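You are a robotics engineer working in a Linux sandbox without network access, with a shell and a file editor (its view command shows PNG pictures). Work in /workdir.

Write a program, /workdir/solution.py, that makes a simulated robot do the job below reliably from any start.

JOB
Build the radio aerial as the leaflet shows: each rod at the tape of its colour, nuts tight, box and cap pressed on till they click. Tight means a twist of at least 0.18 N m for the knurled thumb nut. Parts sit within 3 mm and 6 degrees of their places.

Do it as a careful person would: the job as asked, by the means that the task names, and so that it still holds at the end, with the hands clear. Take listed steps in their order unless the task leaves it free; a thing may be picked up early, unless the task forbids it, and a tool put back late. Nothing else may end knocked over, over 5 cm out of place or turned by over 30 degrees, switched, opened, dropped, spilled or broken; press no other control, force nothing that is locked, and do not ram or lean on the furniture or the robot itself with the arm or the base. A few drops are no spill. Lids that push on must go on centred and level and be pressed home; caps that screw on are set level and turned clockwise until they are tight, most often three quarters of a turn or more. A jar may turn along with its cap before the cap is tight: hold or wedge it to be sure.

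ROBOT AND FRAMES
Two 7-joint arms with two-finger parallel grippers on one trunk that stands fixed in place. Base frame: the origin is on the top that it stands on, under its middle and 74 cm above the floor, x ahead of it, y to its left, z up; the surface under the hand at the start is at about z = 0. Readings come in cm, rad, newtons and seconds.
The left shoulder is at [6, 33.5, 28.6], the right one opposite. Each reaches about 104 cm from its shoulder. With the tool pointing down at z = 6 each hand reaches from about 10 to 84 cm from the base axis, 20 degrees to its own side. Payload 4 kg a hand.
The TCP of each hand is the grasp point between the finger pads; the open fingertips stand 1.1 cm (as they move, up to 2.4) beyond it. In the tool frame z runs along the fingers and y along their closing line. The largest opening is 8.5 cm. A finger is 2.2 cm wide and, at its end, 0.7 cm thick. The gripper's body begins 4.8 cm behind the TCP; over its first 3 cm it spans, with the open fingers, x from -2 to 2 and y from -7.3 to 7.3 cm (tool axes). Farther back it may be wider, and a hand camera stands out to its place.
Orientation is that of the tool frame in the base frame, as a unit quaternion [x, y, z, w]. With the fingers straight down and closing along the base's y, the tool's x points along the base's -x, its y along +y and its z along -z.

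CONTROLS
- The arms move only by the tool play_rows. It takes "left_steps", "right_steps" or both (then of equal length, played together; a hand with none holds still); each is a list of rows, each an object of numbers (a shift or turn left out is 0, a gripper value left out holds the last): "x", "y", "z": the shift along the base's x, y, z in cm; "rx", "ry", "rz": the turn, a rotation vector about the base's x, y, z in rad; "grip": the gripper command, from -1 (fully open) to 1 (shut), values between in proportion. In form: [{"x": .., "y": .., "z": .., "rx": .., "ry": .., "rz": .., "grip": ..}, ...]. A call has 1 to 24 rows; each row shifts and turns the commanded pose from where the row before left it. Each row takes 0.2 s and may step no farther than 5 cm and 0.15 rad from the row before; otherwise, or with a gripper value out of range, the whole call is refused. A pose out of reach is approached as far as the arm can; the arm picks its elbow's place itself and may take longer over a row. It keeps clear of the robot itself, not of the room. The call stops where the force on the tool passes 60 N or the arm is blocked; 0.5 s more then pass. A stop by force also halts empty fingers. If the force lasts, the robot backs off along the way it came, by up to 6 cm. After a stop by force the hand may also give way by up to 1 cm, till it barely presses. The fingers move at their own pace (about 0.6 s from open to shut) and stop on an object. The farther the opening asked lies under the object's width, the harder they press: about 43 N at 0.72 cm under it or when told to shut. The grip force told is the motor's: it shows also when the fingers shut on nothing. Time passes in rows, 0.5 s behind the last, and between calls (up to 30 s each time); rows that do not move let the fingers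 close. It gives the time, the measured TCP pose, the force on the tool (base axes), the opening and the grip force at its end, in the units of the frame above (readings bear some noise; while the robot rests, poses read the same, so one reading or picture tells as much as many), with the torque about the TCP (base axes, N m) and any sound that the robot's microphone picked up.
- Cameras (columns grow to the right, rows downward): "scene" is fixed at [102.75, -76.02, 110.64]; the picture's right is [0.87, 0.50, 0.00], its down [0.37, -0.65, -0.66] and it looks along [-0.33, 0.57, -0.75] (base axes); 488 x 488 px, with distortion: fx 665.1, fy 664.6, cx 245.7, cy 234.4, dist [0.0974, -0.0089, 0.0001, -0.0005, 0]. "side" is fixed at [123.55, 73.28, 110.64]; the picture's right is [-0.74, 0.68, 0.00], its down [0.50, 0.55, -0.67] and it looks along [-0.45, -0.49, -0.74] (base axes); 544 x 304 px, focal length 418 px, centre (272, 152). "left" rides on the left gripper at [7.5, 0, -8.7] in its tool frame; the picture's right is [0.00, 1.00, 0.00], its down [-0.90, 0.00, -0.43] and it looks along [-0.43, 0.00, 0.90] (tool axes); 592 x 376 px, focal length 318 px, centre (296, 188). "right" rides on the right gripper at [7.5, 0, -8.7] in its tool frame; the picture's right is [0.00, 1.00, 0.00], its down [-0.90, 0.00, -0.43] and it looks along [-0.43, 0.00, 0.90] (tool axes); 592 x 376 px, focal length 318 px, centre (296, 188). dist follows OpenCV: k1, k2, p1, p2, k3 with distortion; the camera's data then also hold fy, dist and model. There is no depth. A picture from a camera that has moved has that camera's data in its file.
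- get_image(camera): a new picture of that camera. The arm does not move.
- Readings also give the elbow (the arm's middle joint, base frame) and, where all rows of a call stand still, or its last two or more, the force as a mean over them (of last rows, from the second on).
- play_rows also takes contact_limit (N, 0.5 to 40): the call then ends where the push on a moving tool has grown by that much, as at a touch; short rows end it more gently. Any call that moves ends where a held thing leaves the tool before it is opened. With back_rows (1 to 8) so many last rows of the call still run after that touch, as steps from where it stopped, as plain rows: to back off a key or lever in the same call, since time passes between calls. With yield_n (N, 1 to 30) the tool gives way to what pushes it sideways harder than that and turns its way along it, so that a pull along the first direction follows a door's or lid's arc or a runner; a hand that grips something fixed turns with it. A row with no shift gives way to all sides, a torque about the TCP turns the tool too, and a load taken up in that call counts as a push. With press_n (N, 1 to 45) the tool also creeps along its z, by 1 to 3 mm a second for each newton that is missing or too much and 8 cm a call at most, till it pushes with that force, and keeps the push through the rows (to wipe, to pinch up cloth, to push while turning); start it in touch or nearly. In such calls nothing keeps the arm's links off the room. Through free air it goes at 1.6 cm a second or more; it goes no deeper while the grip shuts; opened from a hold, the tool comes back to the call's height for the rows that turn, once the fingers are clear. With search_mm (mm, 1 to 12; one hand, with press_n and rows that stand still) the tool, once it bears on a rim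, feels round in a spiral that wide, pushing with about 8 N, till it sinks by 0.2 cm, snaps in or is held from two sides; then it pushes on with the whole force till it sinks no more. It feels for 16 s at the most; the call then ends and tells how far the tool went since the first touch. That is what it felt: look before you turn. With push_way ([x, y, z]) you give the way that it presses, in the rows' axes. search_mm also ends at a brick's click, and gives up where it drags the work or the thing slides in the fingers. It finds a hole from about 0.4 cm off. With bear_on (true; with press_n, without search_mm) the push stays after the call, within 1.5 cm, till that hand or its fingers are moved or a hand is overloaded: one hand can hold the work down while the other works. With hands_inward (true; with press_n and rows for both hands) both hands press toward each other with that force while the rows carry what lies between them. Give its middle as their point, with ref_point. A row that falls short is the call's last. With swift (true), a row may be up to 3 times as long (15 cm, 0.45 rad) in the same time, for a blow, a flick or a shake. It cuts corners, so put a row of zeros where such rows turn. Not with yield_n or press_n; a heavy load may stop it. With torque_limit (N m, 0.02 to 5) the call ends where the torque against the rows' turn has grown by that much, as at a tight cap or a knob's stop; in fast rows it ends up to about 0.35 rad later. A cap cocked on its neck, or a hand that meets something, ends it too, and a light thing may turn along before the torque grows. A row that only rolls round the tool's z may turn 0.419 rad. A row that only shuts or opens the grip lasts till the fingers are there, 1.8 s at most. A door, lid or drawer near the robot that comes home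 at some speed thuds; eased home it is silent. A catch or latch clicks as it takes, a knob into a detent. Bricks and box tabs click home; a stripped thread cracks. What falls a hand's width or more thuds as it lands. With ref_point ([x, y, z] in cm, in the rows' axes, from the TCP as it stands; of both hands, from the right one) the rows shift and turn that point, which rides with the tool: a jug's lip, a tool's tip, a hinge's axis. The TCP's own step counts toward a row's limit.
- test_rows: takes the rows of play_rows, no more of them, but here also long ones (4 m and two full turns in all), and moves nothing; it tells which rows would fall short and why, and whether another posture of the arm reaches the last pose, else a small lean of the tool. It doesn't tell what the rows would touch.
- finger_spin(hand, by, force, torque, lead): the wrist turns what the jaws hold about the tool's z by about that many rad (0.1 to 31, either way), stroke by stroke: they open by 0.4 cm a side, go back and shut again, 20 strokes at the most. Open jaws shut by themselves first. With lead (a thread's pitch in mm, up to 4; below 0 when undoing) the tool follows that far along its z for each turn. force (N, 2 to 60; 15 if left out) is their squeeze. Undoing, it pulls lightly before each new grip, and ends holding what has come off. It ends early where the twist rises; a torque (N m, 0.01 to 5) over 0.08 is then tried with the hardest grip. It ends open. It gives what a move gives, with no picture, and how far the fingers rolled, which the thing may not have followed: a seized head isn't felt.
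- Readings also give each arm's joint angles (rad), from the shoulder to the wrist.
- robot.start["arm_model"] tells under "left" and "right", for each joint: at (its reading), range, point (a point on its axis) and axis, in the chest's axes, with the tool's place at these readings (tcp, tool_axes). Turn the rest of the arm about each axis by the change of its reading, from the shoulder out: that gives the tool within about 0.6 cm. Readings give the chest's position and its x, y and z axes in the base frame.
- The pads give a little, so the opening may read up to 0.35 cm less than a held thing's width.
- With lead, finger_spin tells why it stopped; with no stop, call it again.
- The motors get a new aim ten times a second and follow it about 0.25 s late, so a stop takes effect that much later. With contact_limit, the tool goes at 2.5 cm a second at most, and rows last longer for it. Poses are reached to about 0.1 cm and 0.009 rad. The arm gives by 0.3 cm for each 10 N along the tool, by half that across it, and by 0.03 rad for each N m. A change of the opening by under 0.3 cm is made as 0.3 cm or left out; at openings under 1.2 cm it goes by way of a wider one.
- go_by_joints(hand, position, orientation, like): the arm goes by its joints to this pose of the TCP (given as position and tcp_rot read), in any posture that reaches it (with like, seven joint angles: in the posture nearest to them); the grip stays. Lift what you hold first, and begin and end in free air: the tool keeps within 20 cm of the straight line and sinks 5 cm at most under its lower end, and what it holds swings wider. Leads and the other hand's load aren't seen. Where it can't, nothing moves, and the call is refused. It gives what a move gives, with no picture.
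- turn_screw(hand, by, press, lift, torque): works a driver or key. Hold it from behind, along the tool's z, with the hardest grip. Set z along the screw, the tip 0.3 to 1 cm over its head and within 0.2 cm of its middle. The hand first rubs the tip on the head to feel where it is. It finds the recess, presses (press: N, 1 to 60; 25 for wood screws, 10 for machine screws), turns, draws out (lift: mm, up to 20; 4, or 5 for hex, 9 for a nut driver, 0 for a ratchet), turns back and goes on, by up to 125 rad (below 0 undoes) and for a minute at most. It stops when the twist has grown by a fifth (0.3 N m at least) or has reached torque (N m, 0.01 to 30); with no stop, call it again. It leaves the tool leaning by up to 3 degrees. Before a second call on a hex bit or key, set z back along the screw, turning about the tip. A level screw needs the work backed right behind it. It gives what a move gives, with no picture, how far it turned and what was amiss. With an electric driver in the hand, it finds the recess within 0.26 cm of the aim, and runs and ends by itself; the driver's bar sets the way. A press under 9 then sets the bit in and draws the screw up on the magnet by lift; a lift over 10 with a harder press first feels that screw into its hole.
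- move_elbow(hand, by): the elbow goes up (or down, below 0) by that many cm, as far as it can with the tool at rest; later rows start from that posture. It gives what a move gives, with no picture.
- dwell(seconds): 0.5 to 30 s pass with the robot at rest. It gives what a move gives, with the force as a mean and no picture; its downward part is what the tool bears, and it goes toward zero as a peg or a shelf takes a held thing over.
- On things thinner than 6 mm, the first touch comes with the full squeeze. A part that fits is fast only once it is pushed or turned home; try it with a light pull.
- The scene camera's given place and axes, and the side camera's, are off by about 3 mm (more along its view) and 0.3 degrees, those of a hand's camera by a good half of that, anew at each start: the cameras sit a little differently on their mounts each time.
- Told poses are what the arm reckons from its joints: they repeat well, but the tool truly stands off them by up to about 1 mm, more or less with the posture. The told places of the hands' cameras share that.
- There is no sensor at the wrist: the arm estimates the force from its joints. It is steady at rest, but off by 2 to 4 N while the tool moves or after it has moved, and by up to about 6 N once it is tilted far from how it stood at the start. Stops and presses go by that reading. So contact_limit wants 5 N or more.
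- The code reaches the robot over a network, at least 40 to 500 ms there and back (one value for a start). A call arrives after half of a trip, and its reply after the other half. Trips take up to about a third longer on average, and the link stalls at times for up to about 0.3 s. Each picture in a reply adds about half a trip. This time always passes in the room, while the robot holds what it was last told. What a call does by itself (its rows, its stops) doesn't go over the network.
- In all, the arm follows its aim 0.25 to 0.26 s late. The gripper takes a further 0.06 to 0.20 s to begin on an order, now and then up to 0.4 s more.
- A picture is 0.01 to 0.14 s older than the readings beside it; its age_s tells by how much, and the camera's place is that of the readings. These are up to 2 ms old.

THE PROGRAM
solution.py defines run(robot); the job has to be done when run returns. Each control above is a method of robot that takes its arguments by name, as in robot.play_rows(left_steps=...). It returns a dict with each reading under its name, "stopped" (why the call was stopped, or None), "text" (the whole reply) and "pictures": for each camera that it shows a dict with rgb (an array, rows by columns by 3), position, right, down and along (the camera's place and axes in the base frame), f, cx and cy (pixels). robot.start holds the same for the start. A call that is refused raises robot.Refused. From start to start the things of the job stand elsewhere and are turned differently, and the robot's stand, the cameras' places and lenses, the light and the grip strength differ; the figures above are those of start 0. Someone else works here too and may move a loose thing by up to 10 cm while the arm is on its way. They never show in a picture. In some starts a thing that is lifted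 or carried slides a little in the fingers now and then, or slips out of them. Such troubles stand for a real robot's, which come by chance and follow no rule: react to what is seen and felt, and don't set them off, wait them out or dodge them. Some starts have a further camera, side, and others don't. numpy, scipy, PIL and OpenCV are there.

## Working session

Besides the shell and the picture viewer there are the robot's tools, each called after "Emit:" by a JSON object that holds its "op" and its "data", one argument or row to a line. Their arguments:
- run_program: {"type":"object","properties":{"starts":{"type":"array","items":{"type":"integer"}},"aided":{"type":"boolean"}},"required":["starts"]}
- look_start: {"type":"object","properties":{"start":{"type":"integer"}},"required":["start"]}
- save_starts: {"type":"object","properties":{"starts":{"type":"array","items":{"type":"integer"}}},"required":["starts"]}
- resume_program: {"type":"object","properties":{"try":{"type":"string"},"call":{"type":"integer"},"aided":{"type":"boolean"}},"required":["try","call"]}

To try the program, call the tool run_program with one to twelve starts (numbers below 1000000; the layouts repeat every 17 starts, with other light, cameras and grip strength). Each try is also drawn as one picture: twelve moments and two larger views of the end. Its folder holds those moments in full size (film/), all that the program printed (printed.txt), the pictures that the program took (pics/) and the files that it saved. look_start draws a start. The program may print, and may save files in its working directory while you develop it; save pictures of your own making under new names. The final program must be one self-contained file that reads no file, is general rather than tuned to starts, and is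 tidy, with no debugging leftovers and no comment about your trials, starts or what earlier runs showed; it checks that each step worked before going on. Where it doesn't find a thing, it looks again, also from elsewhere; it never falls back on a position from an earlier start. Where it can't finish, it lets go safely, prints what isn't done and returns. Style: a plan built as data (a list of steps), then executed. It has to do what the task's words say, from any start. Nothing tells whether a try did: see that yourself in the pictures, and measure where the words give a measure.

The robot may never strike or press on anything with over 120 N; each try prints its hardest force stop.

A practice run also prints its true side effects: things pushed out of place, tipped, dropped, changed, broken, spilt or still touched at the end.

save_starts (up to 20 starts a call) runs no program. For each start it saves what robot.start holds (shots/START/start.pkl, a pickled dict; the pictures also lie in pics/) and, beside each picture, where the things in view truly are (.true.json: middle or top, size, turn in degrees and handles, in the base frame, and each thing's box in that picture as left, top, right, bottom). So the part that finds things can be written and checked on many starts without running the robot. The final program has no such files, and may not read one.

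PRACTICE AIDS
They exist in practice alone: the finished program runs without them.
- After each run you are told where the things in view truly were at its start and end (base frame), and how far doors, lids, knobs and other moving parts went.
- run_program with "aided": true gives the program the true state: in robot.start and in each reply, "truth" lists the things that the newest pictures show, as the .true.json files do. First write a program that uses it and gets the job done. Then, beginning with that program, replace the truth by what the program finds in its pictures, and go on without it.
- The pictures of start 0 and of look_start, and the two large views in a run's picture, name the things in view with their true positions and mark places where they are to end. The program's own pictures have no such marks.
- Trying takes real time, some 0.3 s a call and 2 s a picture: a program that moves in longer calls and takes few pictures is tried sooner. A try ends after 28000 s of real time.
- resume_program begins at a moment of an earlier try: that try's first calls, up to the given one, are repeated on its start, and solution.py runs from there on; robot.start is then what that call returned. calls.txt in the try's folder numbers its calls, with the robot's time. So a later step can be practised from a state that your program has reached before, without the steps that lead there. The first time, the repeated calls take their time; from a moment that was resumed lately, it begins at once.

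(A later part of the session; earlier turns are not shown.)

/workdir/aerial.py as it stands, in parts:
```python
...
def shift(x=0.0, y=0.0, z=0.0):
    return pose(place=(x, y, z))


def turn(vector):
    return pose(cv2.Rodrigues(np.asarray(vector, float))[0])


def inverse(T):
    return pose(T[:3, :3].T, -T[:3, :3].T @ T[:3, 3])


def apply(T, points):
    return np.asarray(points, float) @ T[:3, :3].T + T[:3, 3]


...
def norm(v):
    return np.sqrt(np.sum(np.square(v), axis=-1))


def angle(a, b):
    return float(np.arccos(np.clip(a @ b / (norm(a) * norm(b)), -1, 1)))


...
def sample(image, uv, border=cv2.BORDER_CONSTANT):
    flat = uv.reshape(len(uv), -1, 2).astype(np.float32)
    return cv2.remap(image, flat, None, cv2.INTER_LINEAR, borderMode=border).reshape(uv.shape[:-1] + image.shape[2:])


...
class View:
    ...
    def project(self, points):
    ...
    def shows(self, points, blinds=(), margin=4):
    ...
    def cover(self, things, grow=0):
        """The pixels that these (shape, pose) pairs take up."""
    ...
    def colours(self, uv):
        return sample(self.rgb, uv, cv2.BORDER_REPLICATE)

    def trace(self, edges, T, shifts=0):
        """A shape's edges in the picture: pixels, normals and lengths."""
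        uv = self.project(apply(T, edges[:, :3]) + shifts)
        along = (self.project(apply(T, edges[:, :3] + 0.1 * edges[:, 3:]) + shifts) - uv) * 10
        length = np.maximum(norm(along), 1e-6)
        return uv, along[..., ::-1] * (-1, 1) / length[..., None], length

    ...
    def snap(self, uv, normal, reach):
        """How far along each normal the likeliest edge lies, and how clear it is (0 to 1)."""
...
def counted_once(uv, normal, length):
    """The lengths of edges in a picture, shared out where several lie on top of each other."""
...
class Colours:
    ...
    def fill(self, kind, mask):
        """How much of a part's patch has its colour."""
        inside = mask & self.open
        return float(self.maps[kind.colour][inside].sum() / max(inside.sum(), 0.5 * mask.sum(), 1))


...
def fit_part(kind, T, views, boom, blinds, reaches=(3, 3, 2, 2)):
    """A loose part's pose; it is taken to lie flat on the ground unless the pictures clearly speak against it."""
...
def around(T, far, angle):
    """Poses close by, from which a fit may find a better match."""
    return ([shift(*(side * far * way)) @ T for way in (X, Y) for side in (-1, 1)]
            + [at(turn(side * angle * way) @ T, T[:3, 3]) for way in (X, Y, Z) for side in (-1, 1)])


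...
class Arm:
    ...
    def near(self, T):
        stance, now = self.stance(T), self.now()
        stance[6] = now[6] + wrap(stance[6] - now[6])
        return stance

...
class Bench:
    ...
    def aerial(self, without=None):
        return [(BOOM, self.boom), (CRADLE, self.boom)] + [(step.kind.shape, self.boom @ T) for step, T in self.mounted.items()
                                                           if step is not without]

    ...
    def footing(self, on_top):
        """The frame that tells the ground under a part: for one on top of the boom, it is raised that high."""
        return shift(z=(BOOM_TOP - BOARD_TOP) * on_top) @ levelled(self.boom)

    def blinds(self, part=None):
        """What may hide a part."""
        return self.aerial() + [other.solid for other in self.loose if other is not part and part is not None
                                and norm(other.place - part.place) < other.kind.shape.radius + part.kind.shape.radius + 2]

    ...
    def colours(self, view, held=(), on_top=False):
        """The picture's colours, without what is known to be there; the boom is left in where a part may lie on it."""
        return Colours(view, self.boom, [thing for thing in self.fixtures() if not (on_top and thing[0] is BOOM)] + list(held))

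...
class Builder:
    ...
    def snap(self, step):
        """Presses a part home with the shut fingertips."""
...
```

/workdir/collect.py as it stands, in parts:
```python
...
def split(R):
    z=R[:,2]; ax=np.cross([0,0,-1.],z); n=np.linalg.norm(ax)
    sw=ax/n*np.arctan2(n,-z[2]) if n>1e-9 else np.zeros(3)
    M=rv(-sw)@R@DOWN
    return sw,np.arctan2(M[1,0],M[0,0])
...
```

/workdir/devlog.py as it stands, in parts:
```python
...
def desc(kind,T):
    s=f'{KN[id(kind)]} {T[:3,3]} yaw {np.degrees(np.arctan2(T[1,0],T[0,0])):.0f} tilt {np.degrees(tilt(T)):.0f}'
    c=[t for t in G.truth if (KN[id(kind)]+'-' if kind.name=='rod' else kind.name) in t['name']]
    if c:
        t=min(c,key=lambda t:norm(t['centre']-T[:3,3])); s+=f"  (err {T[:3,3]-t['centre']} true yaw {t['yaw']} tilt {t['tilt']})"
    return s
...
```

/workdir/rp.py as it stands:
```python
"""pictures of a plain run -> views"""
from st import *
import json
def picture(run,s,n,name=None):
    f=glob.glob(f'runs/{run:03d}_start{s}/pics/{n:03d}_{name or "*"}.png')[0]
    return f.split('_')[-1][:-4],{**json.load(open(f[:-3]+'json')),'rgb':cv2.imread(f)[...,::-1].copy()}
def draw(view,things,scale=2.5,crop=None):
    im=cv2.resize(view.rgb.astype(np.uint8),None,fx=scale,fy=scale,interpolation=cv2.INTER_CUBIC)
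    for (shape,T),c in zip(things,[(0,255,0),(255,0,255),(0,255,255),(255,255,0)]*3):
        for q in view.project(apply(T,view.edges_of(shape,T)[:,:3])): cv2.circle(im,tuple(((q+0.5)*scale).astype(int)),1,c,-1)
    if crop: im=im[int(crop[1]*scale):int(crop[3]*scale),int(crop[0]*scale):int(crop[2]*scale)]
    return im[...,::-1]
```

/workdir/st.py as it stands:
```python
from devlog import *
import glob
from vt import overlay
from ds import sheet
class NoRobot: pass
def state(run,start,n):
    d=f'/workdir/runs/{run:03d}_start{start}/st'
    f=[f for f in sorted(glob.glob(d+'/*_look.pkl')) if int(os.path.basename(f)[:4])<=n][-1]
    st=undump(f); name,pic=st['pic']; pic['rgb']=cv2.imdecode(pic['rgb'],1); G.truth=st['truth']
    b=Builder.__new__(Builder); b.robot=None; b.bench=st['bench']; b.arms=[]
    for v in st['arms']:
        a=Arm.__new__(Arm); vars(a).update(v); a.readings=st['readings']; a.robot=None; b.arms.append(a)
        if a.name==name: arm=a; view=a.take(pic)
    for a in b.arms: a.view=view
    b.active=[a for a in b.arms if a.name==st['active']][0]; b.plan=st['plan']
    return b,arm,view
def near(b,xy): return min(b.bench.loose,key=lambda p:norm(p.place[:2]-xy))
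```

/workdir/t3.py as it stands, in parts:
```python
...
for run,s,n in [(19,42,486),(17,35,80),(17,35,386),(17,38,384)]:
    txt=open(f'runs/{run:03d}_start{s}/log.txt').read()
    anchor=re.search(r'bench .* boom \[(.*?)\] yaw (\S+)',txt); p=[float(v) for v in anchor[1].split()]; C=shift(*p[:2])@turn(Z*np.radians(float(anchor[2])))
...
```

```bash
cd /workdir && cat > u1.py <<'EOF'
from rp import *
b,arm,v=state(27,56,176)
p=near(b,(37.7,1.6)); B=b.bench; kind=p.kind
col=B.colours(v); blinds=B.blinds(p)
found=max((fit_part(kind,T,[v],B.footing(False),blinds,(5,4,3,2)) for T in [p.pose]+around(p.pose,0.3,0.15)),key=merit)
print(desc(kind,found.pose),found.share,found.length,p.seen_from)
outline = kind.shape.outline(apply(inverse(found.pose), v.eye))
uv, normal, length = v.trace(outline, found.pose)
length = counted_once(uv, normal, length)
own = v.shows(apply(found.pose, outline[:, :3]), blinds) & (sample(col.free.astype(np.uint8), uv[:, None])[:, 0] > 0)
print(length[own].sum()/length.sum(), v.shows(apply(found.pose, outline[:, :3]), blinds).mean())
miss, clear = v.snap(uv[own], normal[own], 2)
print(np.average(clear * np.exp(-0.5 * (miss / 0.7) ** 2), weights=length[own]), col.fill(kind, v.cover([(kind.shape, found.pose)])))
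im=draw(v,[(kind.shape,found.pose)],2).copy()
m=cv2.resize((col.free*255).astype(np.uint8),None,fx=2,fy=2)
cv2.imwrite('view/a.png',np.vstack([im,cv2.cvtColor(m,cv2.COLOR_GRAY2BGR)]))
EOF
python3 u1.py
```

```text
saddle [37.829  1.946  2.705] yaw 179 tilt 90  (err [-0.071  0.146  0.005] true yaw 0.0 tilt 90) 0.7657014554152021 466.66872364832545 20.762878959375037
1.0 1.0
0.3892846881768776 0.7798645556868203
```

View /workdir/view/a.png

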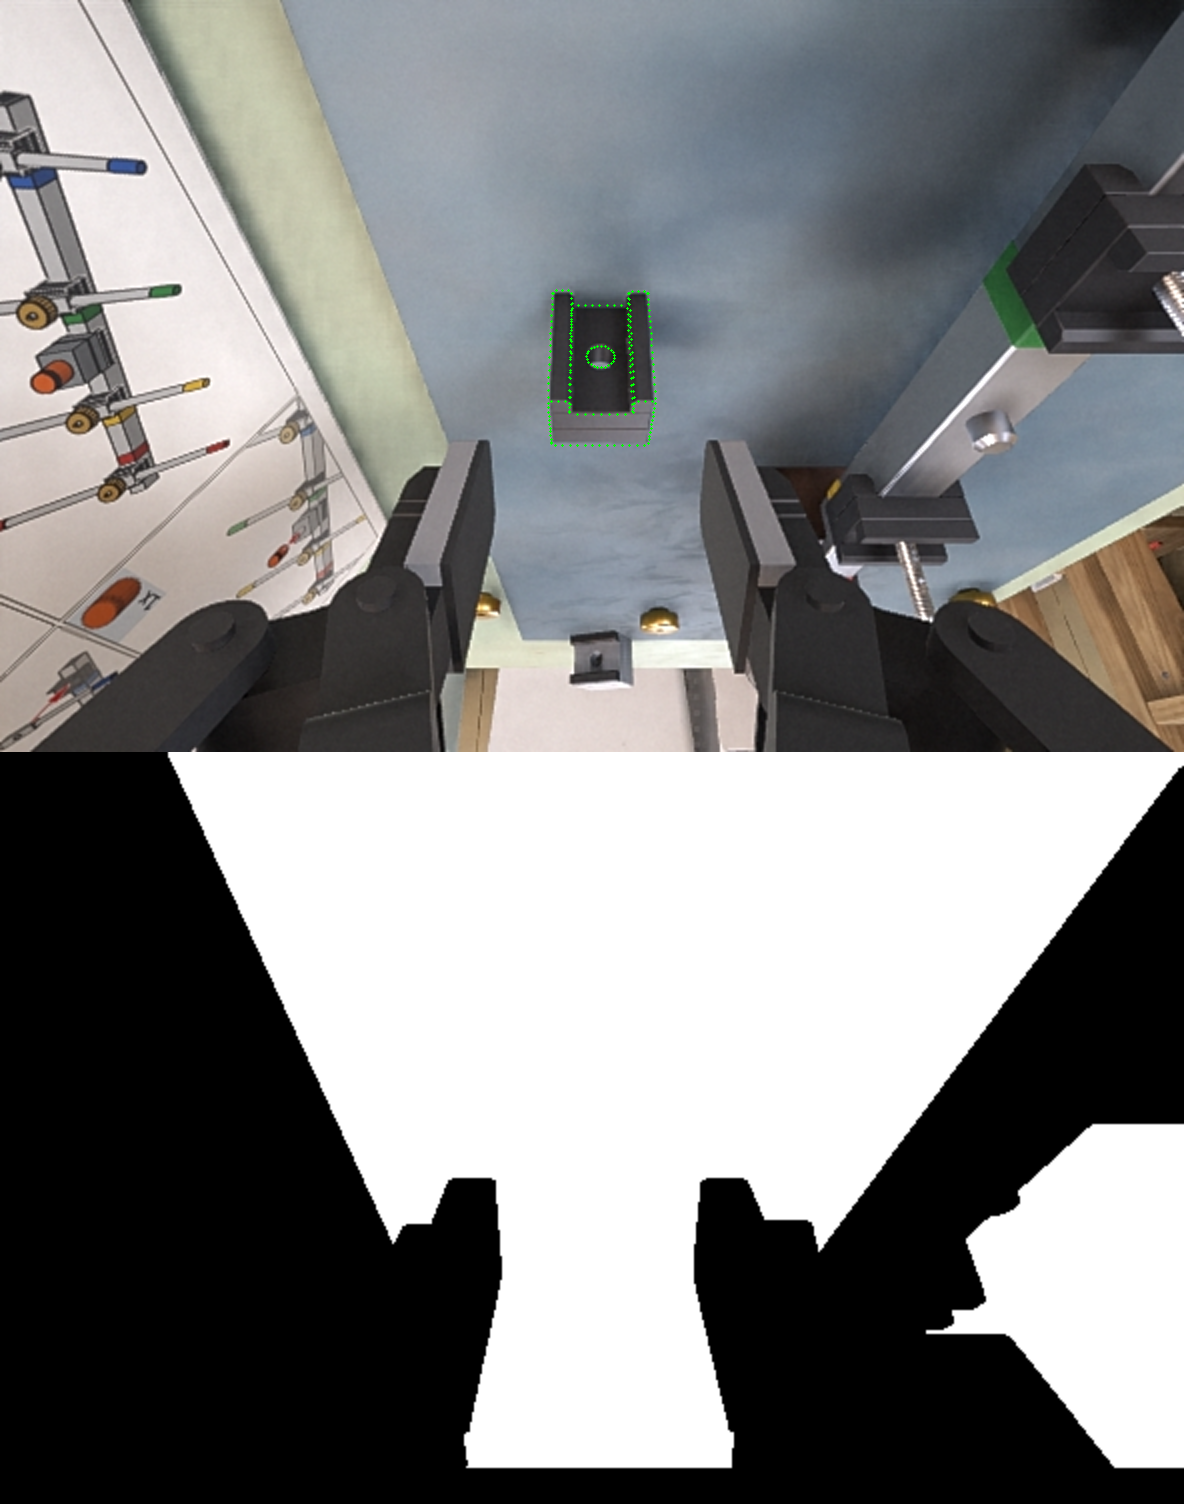

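```bash
cd /workdir && ./L 27 51 440 660 | sed -n 1,90p
```

```text
 444  693.5   grasp moved [-0.41  0.01  0.15] [ 0.11 -3.93 -0.02] nut [57.87  1.28  9.63] yaw -0 tilt 4  (err [-0.13 -0.12 -0.17] true yaw 94.0 tilt 175)
 444  693.5   track True boom [57.89  7.8  -0.03] yaw 89.93 true [58.0, 7.9, 5.3] 90.0 0
 448  699.6   grasp moved [0.02 0.01 0.  ] [ 0.03  0.12 -0.01] nut [57.98  0.67  9.41] yaw -0 tilt 0  (err [-0.12 -0.13 -0.09] true yaw 94.0 tilt 171)
 448  699.6   track True boom [57.86  7.81 -0.02] yaw 89.94 true [58.0, 7.9, 5.3] 90.0 0
 453  705.8   grasp moved [ 0.4   0.01 -0.11] [ 0.05  8.46 -0.02] nut [57.86  0.57  9.36] yaw -0 tilt 9  (err [-0.14 -0.53 -0.14] true yaw 94.0 tilt 171)
 453  705.8   track True boom [57.89  7.82 -0.03] yaw 89.95 true [58.0, 7.9, 5.3] 90.0 0
 457  712.4   grasp moved [-0.02  0.01  0.  ] [ 0.   -0.07 -0.  ] nut [57.71  0.84  9.58] yaw 0 tilt 0  (err [-0.09 -0.46 -0.22] true yaw 95.0 tilt 178)
 457  712.4   track True boom [57.87  7.82 -0.02] yaw 89.91 true [58.0, 7.9, 5.3] 90.0 0
 461  718.5   grasp moved [ 0.01 -0.    0.  ] [-0.   -0.13  0.  ] nut [58.05  0.77  9.66] yaw -0 tilt 0  (err [-0.15 -0.53 -0.14] true yaw 95.0 tilt 178)
 461  718.5   track True boom [57.86  7.81 -0.02] yaw 89.97 true [58.0, 7.9, 5.3] 90.0 0
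 466  727.5  > screw
 466  727.5 ==== STEP thumb nut on the green rod cpu 120
 470  730.2   refit nut [48.41 -3.31  1.57] yaw -6 tilt 180  (err [-0.09 -0.01 -0.03] true yaw 12.0 tilt 180) share 0.77
 470  730.2   ~ moved nut [48.41 -3.31  1.57] yaw -6 tilt 180  (err [-0.09 -0.01 -0.03] true yaw 12.0 tilt 180)
 472  741.2 pick left to [ 49.84 -19.19   2.19] nut [48.41 -3.31  1.57] yaw -6 tilt 180  (err [-0.09 -0.01 -0.03] true yaw 12.0 tilt 180) lean 30/60 open 4.3 width 2.7
 475  746.4   refit nut None 
 475  746.4   refit nut None 
 475  746.4   - gone nut [48.41 -3.31  1.57] yaw -6 tilt 180  (err [-0.09 -0.01 -0.03] true yaw 12.0 tilt 180)
 475  746.4 TROUBLE the nut is not where it was @ pick < g < advance
 475  746.4  > recover
 476  749.5  > view_of
 480  752.9   + new nut [48.52 -3.24  1.6 ] yaw 0 tilt 0  (err [ 0.02  0.06 -0.  ] true yaw 12.0 tilt 180)
 480  752.9   + new nut [ 66.87 -23.42   1.6 ] yaw -0 tilt 0  (err [-0.03  0.08 -0.  ] true yaw 0.0 tilt 0)
 484  759.9   refit nut [ 66.74 -23.65   1.67] yaw 0 tilt 7  (err [-0.16 -0.15  0.07] true yaw 0.0 tilt 0) share 0.86
 485  759.9 pick right final nut [ 66.74 -23.65   1.67] yaw 0 tilt 7  (err [-0.16 -0.15  0.07] true yaw 0.0 tilt 0) lean 7/0 open 4.3 width 2.7
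 488  763.4   refit nut [ 66.73 -23.56   1.6 ] yaw 1 tilt 0  (err [-0.17 -0.06 -0.  ] true yaw 0.0 tilt 0) share 0.77
 492  770.4  > thread_on
 492  770.4 DROP nut 11 of 32
 493  774.3 TROUBLE the nut slipped out of the fingers @ check_hold < follow < travel
 493  774.3  > recover
 498  778.1   refit nut [48.42 -3.25  1.64] yaw 0 tilt 4  (err [-0.08  0.05  0.04] true yaw 12.0 tilt 180) share 0.74
 498  778.1   + new nut [ 50.32 -14.23   1.6 ] yaw -3 tilt 0  (err [-0.08 -0.03 -0.  ] true yaw -2.0 tilt 0)
 499  778.1 pick right final nut [48.42 -3.25  1.64] yaw 0 tilt 4  (err [-0.08  0.05  0.04] true yaw 12.0 tilt 180) lean 4/0 open 4.3 width 2.7
 502  783.0   refit nut [48.34 -3.13  1.64] yaw 1 tilt 4  (err [-0.16  0.17  0.04] true yaw 12.0 tilt 180) share 0.76
 506  790.0  > thread_on
 508  794.5   grasp moved [ 0.14 -0.    0.  ] [-0.01  0.2   0.  ] nut [57.85 12.9  10.07] yaw -0 tilt 0  (err [-0.15  0.3   0.07] true yaw 11.0 tilt 176)
 508  794.5   track True boom [57.88  7.89 -0.01] yaw 90.01 true [58.0, 7.9, 5.3] 90.0 0
 514  802.0   grasp moved [-0.06 -0.    0.  ] [-0.01  0.15  0.  ] nut [57.8  12.85  9.27] yaw -0 tilt 0  (err [-0.1   0.25 -0.03] true yaw 13.0 tilt 178)
 514  802.0   track True boom [57.84  7.89 -0.01] yaw 89.90 true [58.0, 7.9, 5.3] 90.0 0
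 519  808.3   grasp moved [-0. -0.  0.] [-0.01  0.16  0.  ] nut [57.86 12.79  9.36] yaw -0 tilt 0  (err [-0.14  0.29 -0.04] true yaw 13.0 tilt 179)
 519  808.3   track True boom [57.87  7.87 -0.01] yaw 89.95 true [58.0, 7.9, 5.3] 90.0 0
 524  814.5   grasp moved [0.   0.01 0.  ] [-0.01  0.19  0.  ] nut [57.89 12.98  9.8 ] yaw -0 tilt 0  (err [-0.11  0.28 -0.  ] true yaw 13.0 tilt 179)
 524  814.5   track True boom [57.85  7.89 -0.01] yaw 89.95 true [58.0, 7.9, 5.3] 90.0 0
 529  820.8   grasp moved [ 0.01 -0.    0.  ] [-0.01  0.19  0.  ] nut [57.89 12.74  9.39] yaw -0 tilt 0  (err [-0.11  0.24 -0.01] true yaw 13.0 tilt 179)
 529  820.8   track True boom [57.85  7.86 -0.01] yaw 89.84 true [58.0, 7.9, 5.3] 90.0 0
 534  827.1   grasp moved [-0.01  0.    0.  ] [-0.01  0.19  0.  ] nut [57.95 12.88  9.75] yaw -0 tilt 0  (err [-0.15  0.28 -0.05] true yaw 13.0 tilt 179)
 534  827.1   track True boom [57.84  7.9  -0.01] yaw 89.85 true [58.0, 7.9, 5.3] 90.0 0
 539  833.8   grasp moved [-0.54  0.    0.7 ] [ 0.03 -3.1  -0.  ] nut [57.71 12.35  9.14] yaw -0 tilt 3  (err [-0.09 -0.25 -0.66] true yaw 13.0 tilt 179)
 539  833.8   track True boom [57.88  7.87 -0.01] yaw 89.90 true [58.0, 7.9, 5.3] 90.0 0
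 547  845.5 TROUBLE the right arm did not get to its goal (out of reach) @ follow < glide < mount
 547  845.5  > recover
 547  845.5  > screw
 547  845.5 ==== STEP thumb nut on the blue rod cpu 137
 551  853.8   refit nut [ 50.42 -14.12   1.67] yaw -1 tilt 7  (err [0.02 0.08 0.07] true yaw -2.0 tilt 0) share 0.79
 552  853.8 pick left final nut [ 50.42 -14.12   1.67] yaw -1 tilt 7  (err [0.02 0.08 0.07] true yaw -2.0 tilt 0) lean 7/0 open 4.3 width 2.7
 555  859.9   refit nut [ 50.47 -14.15   1.59] yaw 2 tilt 0  (err [ 0.07  0.05 -0.01] true yaw -2.0 tilt 0) share 0.62
 559  866.9  > thread_on
 562  874.0   grasp moved [ 0.01 -0.   -0.  ] [-0.01  0.06  0.  ] nut [58.   24.88 10.02] yaw 0 tilt 0  (err [ 0.   -0.02 -0.08] true yaw -4.0 tilt 1)
 562  874.0   track True boom [58.02  7.92  0.01] yaw 90.02 true [58.0, 7.9, 5.3] 90.0 0
 569  883.7  > screw
 569  883.7 ==== STEP feed box cpu 140
 574  890.0   refit box [ 52.87 -31.55   3.39] yaw 90 tilt 0  (err [-0.13 -0.05 -0.01] true yaw 90.0 tilt 0) share 0.82
 575  890.0 pick right final box [ 52.87 -31.55   3.39] yaw 90 tilt 0  (err [-0.13 -0.05 -0.01] true yaw 90.0 tilt 0) lean 0/0 open 5.2 width 3.6
 578  893.5   refit box [ 52.88 -31.52   3.38] yaw 90 tilt 0  (err [-0.12 -0.02 -0.02] true yaw 90.0 tilt 0) share 0.74
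 582  901.1 TROUBLE the box slipped out of the fingers @ check_hold < follow < glide
 582  901.1  > recover
 583  902.9  > view_of
 587  906.2   + new box [ 52.75 -31.64   3.39] yaw 90 tilt 0  (err [-0.15 -0.14 -0.01] true yaw 90.0 tilt 0)
 590  909.0   refit box [ 52.74 -31.58   3.38] yaw 90 tilt 0  (err [-0.16 -0.08 -0.02] true yaw 90.0 tilt 0) share 0.79
 591  909.0 pick right final box [ 52.74 -31.58   3.38] yaw 90 tilt 0  (err [-0.16 -0.08 -0.02] true yaw 90.0 tilt 0) lean 0/0 open 5.2 width 3.6
 594  913.1   refit box [ 52.74 -31.57   3.38] yaw 90 tilt 0  (err [-0.16 -0.07 -0.02] true yaw 90.0 tilt 0) share 0.72
 598  920.0  > thread_on
 598  920.0 DROP box 18 of 30
 599  925.1 TROUBLE the box slipped out of the fingers @ check_hold < follow < travel
 599  925.1  > recover
 600  926.2  > view_of
 604  929.5   + new box [49.91 -2.88  2.88] yaw 68 tilt 90  (err [-0.09 -0.08 -0.02] true yaw -106.0 tilt 90)
 607  932.6   refit box [49.85 -2.89  2.88] yaw -75 tilt 90  (err [-0.15 -0.09 -0.02] true yaw -106.0 tilt 90) share 0.75
 608  932.6 pick right to [ 50.03 -19.08   3.4 ] box [49.85 -2.89  2.88] yaw -75 tilt 90  (err [-0.15 -0.09 -0.02] true yaw -106.0 tilt 90) lean 30/60 open 5.2 width 3.6
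 612  942.6   refit box [49.87 -2.97  2.86] yaw -98 tilt 90  (err [-0.13 -0.17 -0.04] true yaw -106.0 tilt 90) share 0.73
 616  949.8  > put_down
 619  958.1   grasp moved [-0.05 -0.    0.01] [-0.01  0.12 -0.03] box [ 50.   -19.05   6.11] yaw 60 tilt 0  (err [-0.2  -0.05  0.01] true yaw -120.0 tilt 0)
 623  965.5 TROUBLE the right arm did not get to its goal (out of reach) @ follow < glide < put_down
 623  965.5  > recover
 628  973.7   refit box [ 50.12 -19.09   3.39] yaw 60 tilt 0  (err [-0.18 -0.09 -0.01] true yaw -120.0 tilt 0) share 0.87
 629  973.7 pick right final box [ 50.12 -19.09   3.39] yaw 60 tilt 0  (err [-0.18 -0.09 -0.01] true yaw -120.0 tilt 0) lean 0/0 open 5.2 width 3.6
 632  980.6   refit box [ 50.1  -19.07   3.38] yaw 60 tilt 0  (err [-0.2  -0.07 -0.02] true yaw -120.0 tilt 0) share 0.81
 636  987.8  > thread_on
 638  993.6   grasp moved [-0.05 -0.   -0.  ] [ 0.09  0.1  -0.05] box [58.07  6.93  8.27] yaw 90 tilt 0  (err [-0.13 -0.07 -0.03] true yaw -89.0 tilt 1)
 638  993.6   track True boom [57.81  7.83 -0.  ] yaw 89.44 true [58.0, 7.9, 5.3] 90.0 0
```

```bash
cd /workdir && ./L 27 51 380 470 | sed -n 1,60p; ./L 27 51 538 548 c; ./L 27 51 618 624 c; cat > u2.py <<'EOF'
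from rp import *
ims=[]
for n,xy in ((470,(48.4,-3.3)),(475,(48.4,-3.3)),(498,(48.4,-3.3)),(502,(48.4,-3.3)),(484,(66.8,-23.6)),(488,(66.8,-23.6)),(551,(50.4,-14.1)),(555,(50.4,-14.1))):
    b,arm,v=state(27,51,n)
    u=v.project(np.array([*xy,1.6])); r=45
    im=cv2.getRectSubPix(v.rgb,(2*r,2*r),tuple(u)); im=cv2.resize(im,None,fx=4,fy=4,interpolation=cv2.INTER_CUBIC).clip(0,255).astype(np.uint8)[...,::-1].copy()
    cv2.putText(im,str(n),(5,20),0,0.7,(255,0,255),2); ims.append(im)
cv2.imwrite('view/a.png',np.vstack([np.hstack(ims[:4]),np.hstack(ims[4:])]))
EOF
python3 u2.py
```

```text
 380  591.8 pick right final nut [ 66.69 -23.47   1.6 ] yaw 10 tilt 0  (err [-0.11 -0.07 -0.  ] true yaw 2.0 tilt 0) lean 0/0 open 4.3 width 2.7
 383  595.1   refit nut [ 66.67 -23.45   1.6 ] yaw 9 tilt 0  (err [-0.13 -0.05 -0.  ] true yaw 2.0 tilt 0) share 0.72
 387  601.9 TROUBLE the nut slipped out of the fingers @ check_hold < follow < glide
 387  601.9  > recover
 392  607.6   refit nut [ 30.68 -21.21   0.7 ] yaw -2 tilt 0  (err [-0.22 -0.01 -0.  ] true yaw -47.0 tilt 0) share 0.79
 393  607.6 pick right final nut [ 30.68 -21.21   0.7 ] yaw -2 tilt 0  (err [-0.22 -0.01 -0.  ] true yaw -47.0 tilt 0) lean 0/0 open 4.3 width 2.7
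 396  611.2   refit nut [ 30.71 -21.2    0.69] yaw -3 tilt 0  (err [-0.19 -0.   -0.01] true yaw -47.0 tilt 0) share 0.73
 400  618.2  > thread_on
 400  618.2 DROP nut 23 of 30
 402  625.3 TROUBLE the nut slipped out of the fingers @ check_hold < follow < travel
 402  625.3  > recover
 407  629.7   refit nut [ 50.83 -12.61   1.58] yaw 9 tilt 180  (err [-0.17 -0.01 -0.02] true yaw 96.0 tilt 180) share 0.73
 407  629.7   ~ moved nut [ 50.83 -12.61   1.58] yaw 9 tilt 180  (err [-0.17 -0.01 -0.02] true yaw 96.0 tilt 180)
 407  629.7   + new nut [ 66.71 -23.47   1.6 ] yaw -0 tilt 0  (err [-0.09  0.03 -0.  ] true yaw 0.0 tilt 0)
 407  629.7   + new nut [48.5  -3.4   1.64] yaw -8 tilt 4  (err [ 0.   -0.1   0.04] true yaw 12.0 tilt 180)
 407  629.7 TROUBLE no hand can take the nut @ advance < do < do2
 407  629.7  > recover
 410  643.9   refit nut [ 66.71 -23.6    1.67] yaw 1 tilt 7  (err [-0.09 -0.1   0.07] true yaw 0.0 tilt 0) share 0.89
 411  643.9 pick right final nut [ 66.71 -23.6    1.67] yaw 1 tilt 7  (err [-0.09 -0.1   0.07] true yaw 0.0 tilt 0) lean 7/0 open 4.3 width 2.7
 414  647.6   refit nut [ 66.73 -23.5    1.6 ] yaw -8 tilt 0  (err [-0.07 -0.   -0.  ] true yaw 0.0 tilt 0) share 0.77
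 418  655.2 TROUBLE the nut slipped out of the fingers @ check_hold < follow < glide
 418  655.2  > recover
 423  662.0   refit nut [ 50.95 -12.81   1.69] yaw 1 tilt 10  (err [-0.05 -0.21  0.09] true yaw 96.0 tilt 180) share 0.72
 423  662.0   ~ moved nut [ 50.95 -12.81   1.69] yaw 1 tilt 10  (err [-0.05 -0.21  0.09] true yaw 96.0 tilt 180)
 424  662.0 pick right final nut [ 50.95 -12.81   1.69] yaw 1 tilt 10  (err [-0.05 -0.21  0.09] true yaw 96.0 tilt 180) lean 5/15 open 4.3 width 2.7
 427  667.2   refit nut [ 50.91 -12.97   1.65] yaw -3 tilt 5  (err [-0.09 -0.37  0.05] true yaw 96.0 tilt 180) share 0.72
 431  674.4  > thread_on
 433  678.9   grasp moved [ 0.11 -0.02  0.  ] [-0.04  0.19  0.01] nut [57.88  0.78 10.  ] yaw -0 tilt 0  (err [-0.02 -0.52 -0.1 ] true yaw 94.0 tilt 175)
 433  678.9   track True boom [57.9   7.81 -0.03] yaw 89.92 true [58.0, 7.9, 5.3] 90.0 0
 439  686.8   grasp moved [ 0.01 -0.    0.  ] [-0.01  0.17  0.  ] nut [57.87  0.85  9.75] yaw -0 tilt 0  (err [-0.03 -0.55 -0.05] true yaw 94.0 tilt 177)
 439  686.8   track True boom [57.88  7.82 -0.02] yaw 89.93 true [58.0, 7.9, 5.3] 90.0 0
 444  693.5   grasp moved [-0.41  0.01  0.15] [ 0.11 -3.93 -0.02] nut [57.87  1.28  9.63] yaw -0 tilt 4  (err [-0.13 -0.12 -0.17] true yaw 94.0 tilt 175)
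 444  693.5   track True boom [57.89  7.8  -0.03] yaw 89.93 true [58.0, 7.9, 5.3] 90.0 0
 448  699.6   grasp moved [0.02 0.01 0.  ] [ 0.03  0.12 -0.01] nut [57.98  0.67  9.41] yaw -0 tilt 0  (err [-0.12 -0.13 -0.09] true yaw 94.0 tilt 171)
 448  699.6   track True boom [57.86  7.81 -0.02] yaw 89.94 true [58.0, 7.9, 5.3] 90.0 0
 453  705.8   grasp moved [ 0.4   0.01 -0.11] [ 0.05  8.46 -0.02] nut [57.86  0.57  9.36] yaw -0 tilt 9  (err [-0.14 -0.53 -0.14] true yaw 94.0 tilt 171)
 453  705.8   track True boom [57.89  7.82 -0.03] yaw 89.95 true [58.0, 7.9, 5.3] 90.0 0
 457  712.4   grasp moved [-0.02  0.01  0.  ] [ 0.   -0.07 -0.  ] nut [57.71  0.84  9.58] yaw 0 tilt 0  (err [-0.09 -0.46 -0.22] true yaw 95.0 tilt 178)
 457  712.4   track True boom [57.87  7.82 -0.02] yaw 89.91 true [58.0, 7.9, 5.3] 90.0 0
 461  718.5   grasp moved [ 0.01 -0.    0.  ] [-0.   -0.13  0.  ] nut [58.05  0.77  9.66] yaw -0 tilt 0  (err [-0.15 -0.53 -0.14] true yaw 95.0 tilt 178)
 461  718.5   track True boom [57.86  7.81 -0.02] yaw 89.97 true [58.0, 7.9, 5.3] 90.0 0
 466  727.5  > screw
 466  727.5 ==== STEP thumb nut on the green rod cpu 120
 470  730.2   refit nut [48.41 -3.31  1.57] yaw -6 tilt 180  (err [-0.09 -0.01 -0.03] true yaw 12.0 tilt 180) share 0.77
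 470  730.2   ~ moved nut [48.41 -3.31  1.57] yaw -6 tilt 180  (err [-0.09 -0.01 -0.03] true yaw 12.0 tilt 180)
 538  833.8    . play_r r 3  p [57.85 12.84 11.95] F [-3.3, 0.1, 0.7] w 2.6 g 20.4 q7 0.812  
 539  833.8   grasp moved [-0.54  0.    0.7 ] [ 0.03 -3.1  -0.  ] nut [57.71 12.35  9.14] yaw -0 tilt 3  (err [-0.09 -0.25 -0.66] true yaw 13.0 tilt 179)
 539  833.8   track True boom [57.88  7.87 -0.01] yaw 89.90 true [58.0, 7.9, 5.3] 90.0 0
 540  835.9    . play_r r 4 {'contact_limit': 6.0} p [58.04 13.48 12.24] F [-2.0, -1.9, 0.5] w 2.6 g 19.6 q7 0.817  
 541  836.9    . play_r r 2 {'contact_limit': 6.0} p [58.03 13.47 11.91] F [-2.3, -0.6, 1.7] w 2.6 g 20.2 q7 0.82  
 542  839.1    . play_r r 8 {'contact_limit': 6.0} p [58.05 13.5  11.15] F [-1.9, -1.3, 2.4] w 2.6 g 20.5 q7 0.82  
 543  840.5    . play_r r 4 {'contact_limit': 6.0} p [58.02 13.51 10.91] F [-1.8, -0.9, 6.6] w 2.6 g 20.9 q7 0.812  
 544  841.6    . play_r r 3 {'contact_limit': 6.0} p [58.04 13.66 10.67] F [-3.6, 1.3, 10.8] w 2.6 g 21.7 q7 0.815  
 545  842.7    . play_r r 2 {'contact_limit': 6.0} p [58.05 13.68 10.63] F [-0.3, 4.8, 11.1] w 2.6 g 20.6 q7 0.815  
 546  844.1    . play_r r 1  p [58.04 13.66 10.61] F [-1.3, -0.5, 2.3] w 3.64 g 0.1 q7 0.813  
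 547  845.5    . play_r r 4  p [57.97 13.03 14.17] F [-1.1, 0.7, 1.8] w 3.64 g 0.0 q7 0.819  HEARD thud, thud
 547  845.5 TROUBLE the right arm did not get to its goal (out of reach) @ follow < glide < mount
 547  845.5  > recover
 547  845.5  > screw
 547  845.5 ==== STEP thumb nut on the blue rod cpu 137
 548  849.9    . play_r r 17  p [ 44.17 -50.67  38.04] F [-2.3, -0.7, 1.8] w 3.64 g 0.0 q7 1.768  
 618  958.1    . play_r r 7  p [ 49.39 -20.31   6.74] F [-1.5, -2.5, 1.1] w 3.6 g 27.1 q7 3.056  
 619  958.1   grasp moved [-0.05 -0.    0.01] [-0.01  0.12 -0.03] box [ 50.   -19.05   6.11] yaw 60 tilt 0  (err [-0.2  -0.05  0.01] true yaw -120.0 tilt 0)
 620  960.6    . play_r r 2  p [ 49.37 -20.3    5.58] F [-1.4, -2.3, 0.5] w 3.6 g 27.0 q7 3.06  
 621  963.2    . play_r r 9 {'contact_limit': 6.0} p [ 49.43 -20.28   4.03] F [-0.8, -2.0, 2.4] w 3.6 g 27.4 q7 3.063 STOP stopped in row 9 (right hand): the force on the tool changed by as much as was asked; the commanded pose no
 622  964.2    . play_r r 1  p [ 49.49 -20.39   4.  ] F [0.0, -2.0, 0.5] w 4.64 g 0.0 q7 3.061  
 623  965.5    . play_r r 4  p [ 47.68 -23.71   6.35] F [-0.8, -1.9, 1.6] w 4.64 g 0.2 q7 3.067  
 623  965.5 TROUBLE the right arm did not get to its goal (out of reach) @ follow < glide < put_down
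 623  965.5  > recover
 624  967.3    . play_r r 6  p [ 47.66 -23.75  11.32] F [-1.7, -2.5, 0.1] w 4.64 g 0.1 q7 3.021  
```

View /workdir/view/a.png

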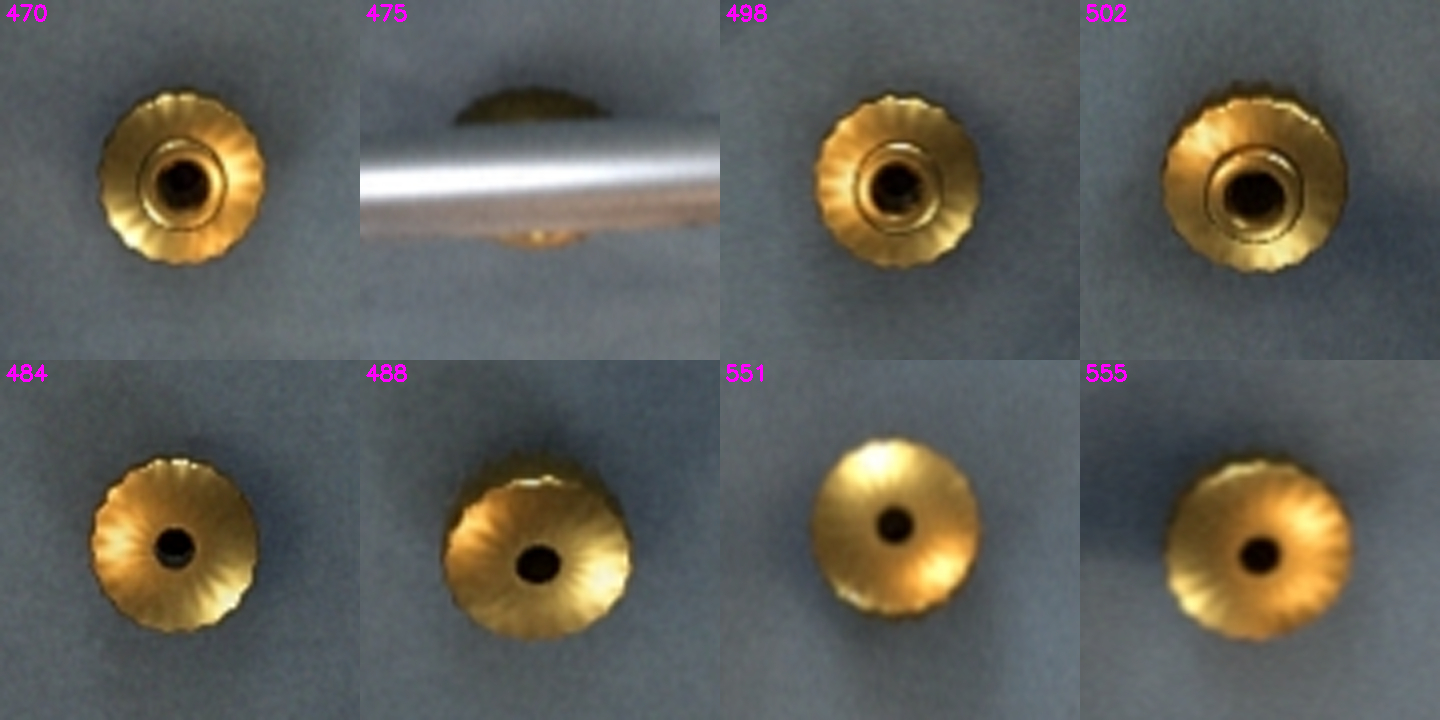

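```bash
cd /workdir && cat > u3.py <<'EOF'
from rp import *
import re
def metric(view,T,blinds=()):
    top = 0.68*np.sign(T[2,2])
    a=np.arange(24)*np.pi/12; r=np.arange(0.5,0.96,0.05)
    pts=np.stack([np.outer(np.cos(a),r),np.outer(np.sin(a),r),np.full((24,len(r)),top)],-1)
    P=apply(T,pts); seen=view.shows(P.reshape(-1,3),blinds).reshape(24,-1).all(1)
    I=np.log(view.colours(view.project(P)).mean(-1)+12)
    if seen.sum()<8: return None
    I=I[seen]
    res=I-np.linspace(I[:,0],I[:,-1],len(r)).T
    return np.median(np.ptp(res,axis=1)), np.median(np.abs(np.diff(I,axis=1)).sum(1))
out=[]
for d in sorted(glob.glob('runs/027_*')+glob.glob('runs/019_*')+glob.glob('runs/017_*')):
    run,s=int(d[5:8]),int(d.split('start')[1])
    if not os.path.exists(d+'/log.txt'): continue
    for l in open(d+'/log.txt'):
        m=re.match(r' *(\d+) .*refit nut \[(.*?)\] yaw .* tilt (\d+) .*true yaw .* tilt (\d+)',l)
        if not m: continue
        n=int(m[1]); tt=int(m[4]); ft=int(m[3])
        if 30<tt<150: continue
        try: b,arm,v=state(run,s,n)
        except Exception as e: continue
        xyz=np.array(m[2].split(),float)
        T0=shift(*xyz)@turn((np.pi if ft>90 else 0)*X)
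        res=[]
        for flip in (0,np.pi):
            f=fit_part(NUT,shift(*xyz)@turn(flip*X),[v],b.bench.boom,b.bench.aerial(),(5,4,3,2))
            res.append((f.share,metric(v,f.pose,b.bench.aerial())))
        print(run,s,n,'true',tt,'fit',ft,f'dist {norm(v.eye-xyz):.0f} ang {np.degrees(angle(v.eye-xyz,Z)):.0f}',*[f'| {sh:.2f} {np.array(mm) if mm else None}' for sh,mm in res],flush=True)
EOF
python3 u3.py > u3.out; grep -c . u3.out; grep "true 1[5-8]" u3.out; grep -v "true 1[5-8]" u3.out | awk '{print}' | sort -t'[' -k2 -r | head -30
```

```text
210
19 40 368 true 18 fit 20 dist 21 ang 21 | 0.51 [0.092 0.229] | 0.49 [0.056 0.185]
19 40 373 true 18 fit 18 dist 18 ang 11 | 0.62 [0.091 0.273] | 0.45 [0.103 0.312]
19 40 404 true 18 fit 20 dist 21 ang 21 | 0.61 [0.282 0.546] | 0.51 [0.107 0.34 ]
19 40 408 true 18 fit 16 dist 18 ang 12 | 0.77 [0.091 0.297] | 0.61 [0.082 0.331]
19 42 403 true 180 fit 173 dist 21 ang 8 | 0.44 [0.366 0.805] | 0.76 [0.341 0.73 ]
19 42 406 true 180 fit 173 dist 21 ang 8 | 0.44 [0.336 0.728] | 0.71 [0.37  0.916]
19 42 409 true 180 fit 180 dist 21 ang 21 | 0.60 [0.518 1.016] | 0.73 [0.475 1.037]
19 42 413 true 180 fit 180 dist 21 ang 22 | 0.72 [0.461 1.097] | 0.76 [0.373 0.939]
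19 42 416 true 180 fit 180 dist 21 ang 21 | 0.59 [0.411 0.991] | 0.75 [0.349 0.795]
19 42 419 true 180 fit 2 dist 21 ang 21 | 0.76 [0.496 0.944] | 0.73 [0.406 0.959]
19 42 423 true 180 fit 2 dist 18 ang 23 | 0.74 [0.547 1.144] | 0.75 [0.495 1.166]
27 51 407 true 180 fit 180 dist 21 ang 21 | 0.71 [0.692 1.568] | 0.72 [0.633 1.423]
27 51 423 true 180 fit 10 dist 21 ang 21 | 0.62 [0.712 1.627] | 0.74 [0.605 1.686]
27 51 427 true 180 fit 5 dist 18 ang 30 | 0.74 [0.773 1.792] | 0.71 [0.649 1.463]
27 51 470 true 180 fit 180 dist 21 ang 10 | 0.50 [0.557 1.365] | 0.76 [0.582 1.433]
27 51 498 true 180 fit 4 dist 21 ang 9 | 0.54 [0.534 1.232] | 0.71 [0.545 1.285]
27 51 502 true 180 fit 4 dist 18 ang 21 | 0.76 [0.613 1.423] | 0.73 [0.545 1.187]
27 52 388 true 180 fit 3 dist 21 ang 21 | 0.73 [0.557 1.101] | 0.71 [0.414 0.934]
27 52 392 true 180 fit 3 dist 18 ang 22 | 0.70 [0.653 1.32 ] | 0.68 [0.556 1.095]
27 52 419 true 180 fit 3 dist 21 ang 20 | 0.56 [0.589 1.222] | 0.69 [0.473 1.011]
27 52 432 true 180 fit 174 dist 21 ang 7 | 0.71 [0.187 0.519] | 0.71 [0.208 0.515]
27 52 435 true 180 fit 173 dist 21 ang 8 | 0.51 [0.24  0.513] | 0.70 [0.215 0.499]
27 52 446 true 180 fit 0 dist 22 ang 21 | 0.62 [0.499 1.221] | 0.71 [0.512 1.278]
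27 52 450 true 180 fit 0 dist 18 ang 38 | 0.62 [0.76  1.606] | 0.43 [0.69  1.499]
27 52 482 true 180 fit 180 dist 22 ang 18 | 0.61 [0.48  1.046] | 0.69 [0.493 1.074]
27 52 492 true 180 fit 174 dist 21 ang 9 | 0.63 [0.399 0.956] | 0.64 [0.394 0.9  ]
27 52 495 true 180 fit 174 dist 21 ang 21 | 0.44 [0.479 1.055] | 0.68 [0.474 1.262]
27 52 498 true 180 fit 173 dist 21 ang 21 | 0.42 [0.457 0.979] | 0.70 [0.546 1.284]
27 52 508 true 180 fit 173 dist 22 ang 9 | 0.44 [0.512 1.069] | 0.67 [0.485 1.122]
27 52 519 true 180 fit 174 dist 21 ang 9 | 0.65 [0.426 0.936] | 0.69 [0.39  0.886]
27 52 523 true 180 fit 171 dist 21 ang 8 | 0.46 [0.509 1.173] | 0.67 [0.473 1.082]
27 52 526 true 180 fit 2 dist 21 ang 20 | 0.57 [0.591 1.235] | 0.70 [0.448 1.029]
27 52 535 true 180 fit 169 dist 21 ang 9 | 0.43 [0.416 1.008] | 0.69 [0.415 0.974]
27 55 409 true 180 fit 8 dist 21 ang 17 | 0.69 [0.568 1.309] | 0.71 [0.472 1.006]
27 55 413 true 180 fit 0 dist 19 ang 30 | 0.64 [1.28  2.342] | 0.57 [0.942 1.767]
27 55 422 true 180 fit 4 dist 21 ang 16 | 0.59 [0.469 0.988] | 0.71 [0.478 1.12 ]
27 55 426 true 180 fit 0 dist 19 ang 27 | 0.60 [1.258 2.491] | 0.55 [1.348 2.412]
27 55 435 true 180 fit 6 dist 21 ang 20 | 0.67 [0.475 1.062] | 0.75 [0.377 0.776]
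27 55 439 true 180 fit 0 dist 18 ang 15 | 0.67 [0.692 1.515] | 0.69 [0.811 1.627]
27 55 444 true 180 fit 169 dist 21 ang 9 | 0.53 [0.506 1.34 ] | 0.68 [0.57  1.381]
27 55 454 true 180 fit 180 dist 22 ang 21 | 0.64 [0.857 1.847] | 0.71 [0.641 1.352]
27 55 459 true 180 fit 174 dist 18 ang 53 | 0.41 [0.219 0.599] | 0.61 [0.475 1.093]
27 52 41 true 0 fit 0 dist 24 ang 33 | 0.68 [0.141 0.31 ] | 0.71 [0.145 0.332]
27 52 312 true 0 fit 0 dist 21 ang 17 | 0.78 [0.128 0.421] | 0.58 [0.126 0.387]
19 42 503 true 0 fit 0 dist 21 ang 21 | 0.73 [0.118 0.307] | 0.59 [0.159 0.388]
27 50 387 true 0 fit 0 dist 18 ang 25 | 0.81 [0.116 0.396] | 0.62 [0.163 0.454]
27 50 361 true 0 fit 7 dist 21 ang 8 | 0.77 [0.116 0.26 ] | 0.64 [0.104 0.239]
17 36 23 true 0 fit 0 dist 24 ang 27 | 0.83 [0.115 0.394] | 0.68 [0.107 0.356]
27 51 98 true 0 fit 6 dist 20 ang 9 | 0.68 [0.115 0.321] | 0.62 [0.117 0.324]
27 51 82 true 0 fit 0 dist 23 ang 20 | 0.73 [0.115 0.314] | 0.62 [0.107 0.349]
17 38 335 true 0 fit 0 dist 18 ang 31 | 0.71 [0.112 0.396] | 0.61 [0.119 0.405]
17 35 296 true 0 fit 0 dist 21 ang 16 | 0.73 [0.112 0.366] | 0.59 [0.117 0.319]
27 51 383 true 0 fit 0 dist 18 ang 25 | 0.73 [0.112 0.308] | 0.59 [0.14  0.321]
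19 42 507 true 0 fit 0 dist 18 ang 25 | 0.72 [0.112 0.308] | 0.58 [0.112 0.44 ]
17 36 333 true 0 fit 0 dist 18 ang 10 | 0.74 [0.112 0.269] | 0.63 [0.114 0.273]
17 36 254 true 0 fit 0 dist 21 ang 21 | 0.82 [0.111 0.555] | 0.74 [0.094 0.578]
27 51 555 true 0 fit 0 dist 18 ang 23 | 0.62 [0.111 0.262] | 0.53 [0.105 0.384]
17 38 300 true 0 fit 0 dist 18 ang 24 | 0.71 [0.109 0.598] | 0.69 [0.104 0.687]
27 52 339 true 0 fit 0 dist 18 ang 24 | 0.68 [0.108 0.3  ] | 0.54 [0.114 0.369]
27 50 316 true 0 fit 0 dist 18 ang 25 | 0.76 [0.106 0.318] | 0.63 [0.118 0.344]
27 50 383 true 0 fit 0 dist 21 ang 8 | 0.72 [0.106 0.297] | 0.67 [0.107 0.3  ]
19 40 387 true 0 fit 0 dist 18 ang 26 | 0.71 [0.103 0.503] | 0.58 [0.086 0.49 ]
27 53 450 true 0 fit 0 dist 21 ang 21 | 0.82 [0.102 0.595] | 0.64 [0.103 0.477]
17 38 261 true 0 fit 0 dist 22 ang 15 | 0.66 [0.102 0.503] | 0.61 [0.12  0.559]
27 51 488 true 0 fit 0 dist 18 ang 31 | 0.77 [0.101 0.315] | 0.59 [0.117 0.262]
17 38 331 true 0 fit 7 dist 22 ang 9 | 0.68 [0.101 0.309] | 0.68 [0.107 0.323]
19 43 478 true 0 fit 0 dist 18 ang 25 | 0.71 [0.101 0.263] | 0.60 [0.093 0.352]
17 38 296 true 0 fit 0 dist 22 ang 20 | 0.76 [0.099 0.592] | 0.65 [0.112 0.595]
27 51 414 true 0 fit 0 dist 18 ang 32 | 0.77 [0.099 0.318] | 0.55 [0.126 0.268]
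17 34 317 true 0 fit 0 dist 21 ang 8 | 0.81 [0.098 0.313] | 0.56 [0.098 0.299]
17 36 258 true 0 fit 0 dist 18 ang 25 | 0.78 [0.097 0.548] | 0.63 [0.107 0.507]
27 50 409 true 0 fit 0 dist 18 ang 24 | 0.73 [0.096 0.265] | 0.61 [0.105 0.376]
```

```bash
cd /workdir && cat > u2.py <<'EOF'
from rp import *
import re
ims=[]
for run,s,n in ((27,52,432),(27,52,435),(19,40,404),(19,42,403),(27,52,41),(27,55,459),(27,55,413),(27,52,450)):
    l=[l for l in open(f'runs/{run:03d}_start{s}/log.txt') if re.match(rf' *{n} .*refit nut \[',l)][0]
    xyz=np.array(re.search(r'nut \[(.*?)\]',l)[1].split(),float)
    b,arm,v=state(run,s,n)
    u=v.project(xyz); r=45
    im=cv2.getRectSubPix(v.rgb,(2*r,2*r),tuple(u)); im=cv2.resize(im,None,fx=4,fy=4,interpolation=cv2.INTER_CUBIC).clip(0,255).astype(np.uint8)[...,::-1].copy()
    cv2.putText(im,f'{s}/{n}',(5,20),0,0.7,(255,0,255),2); ims.append(im)
cv2.imwrite('view/a.png',np.vstack([np.hstack(ims[:4]),np.hstack(ims[4:])]))
EOF
python3 u2.py
```

```text
(no output)
```

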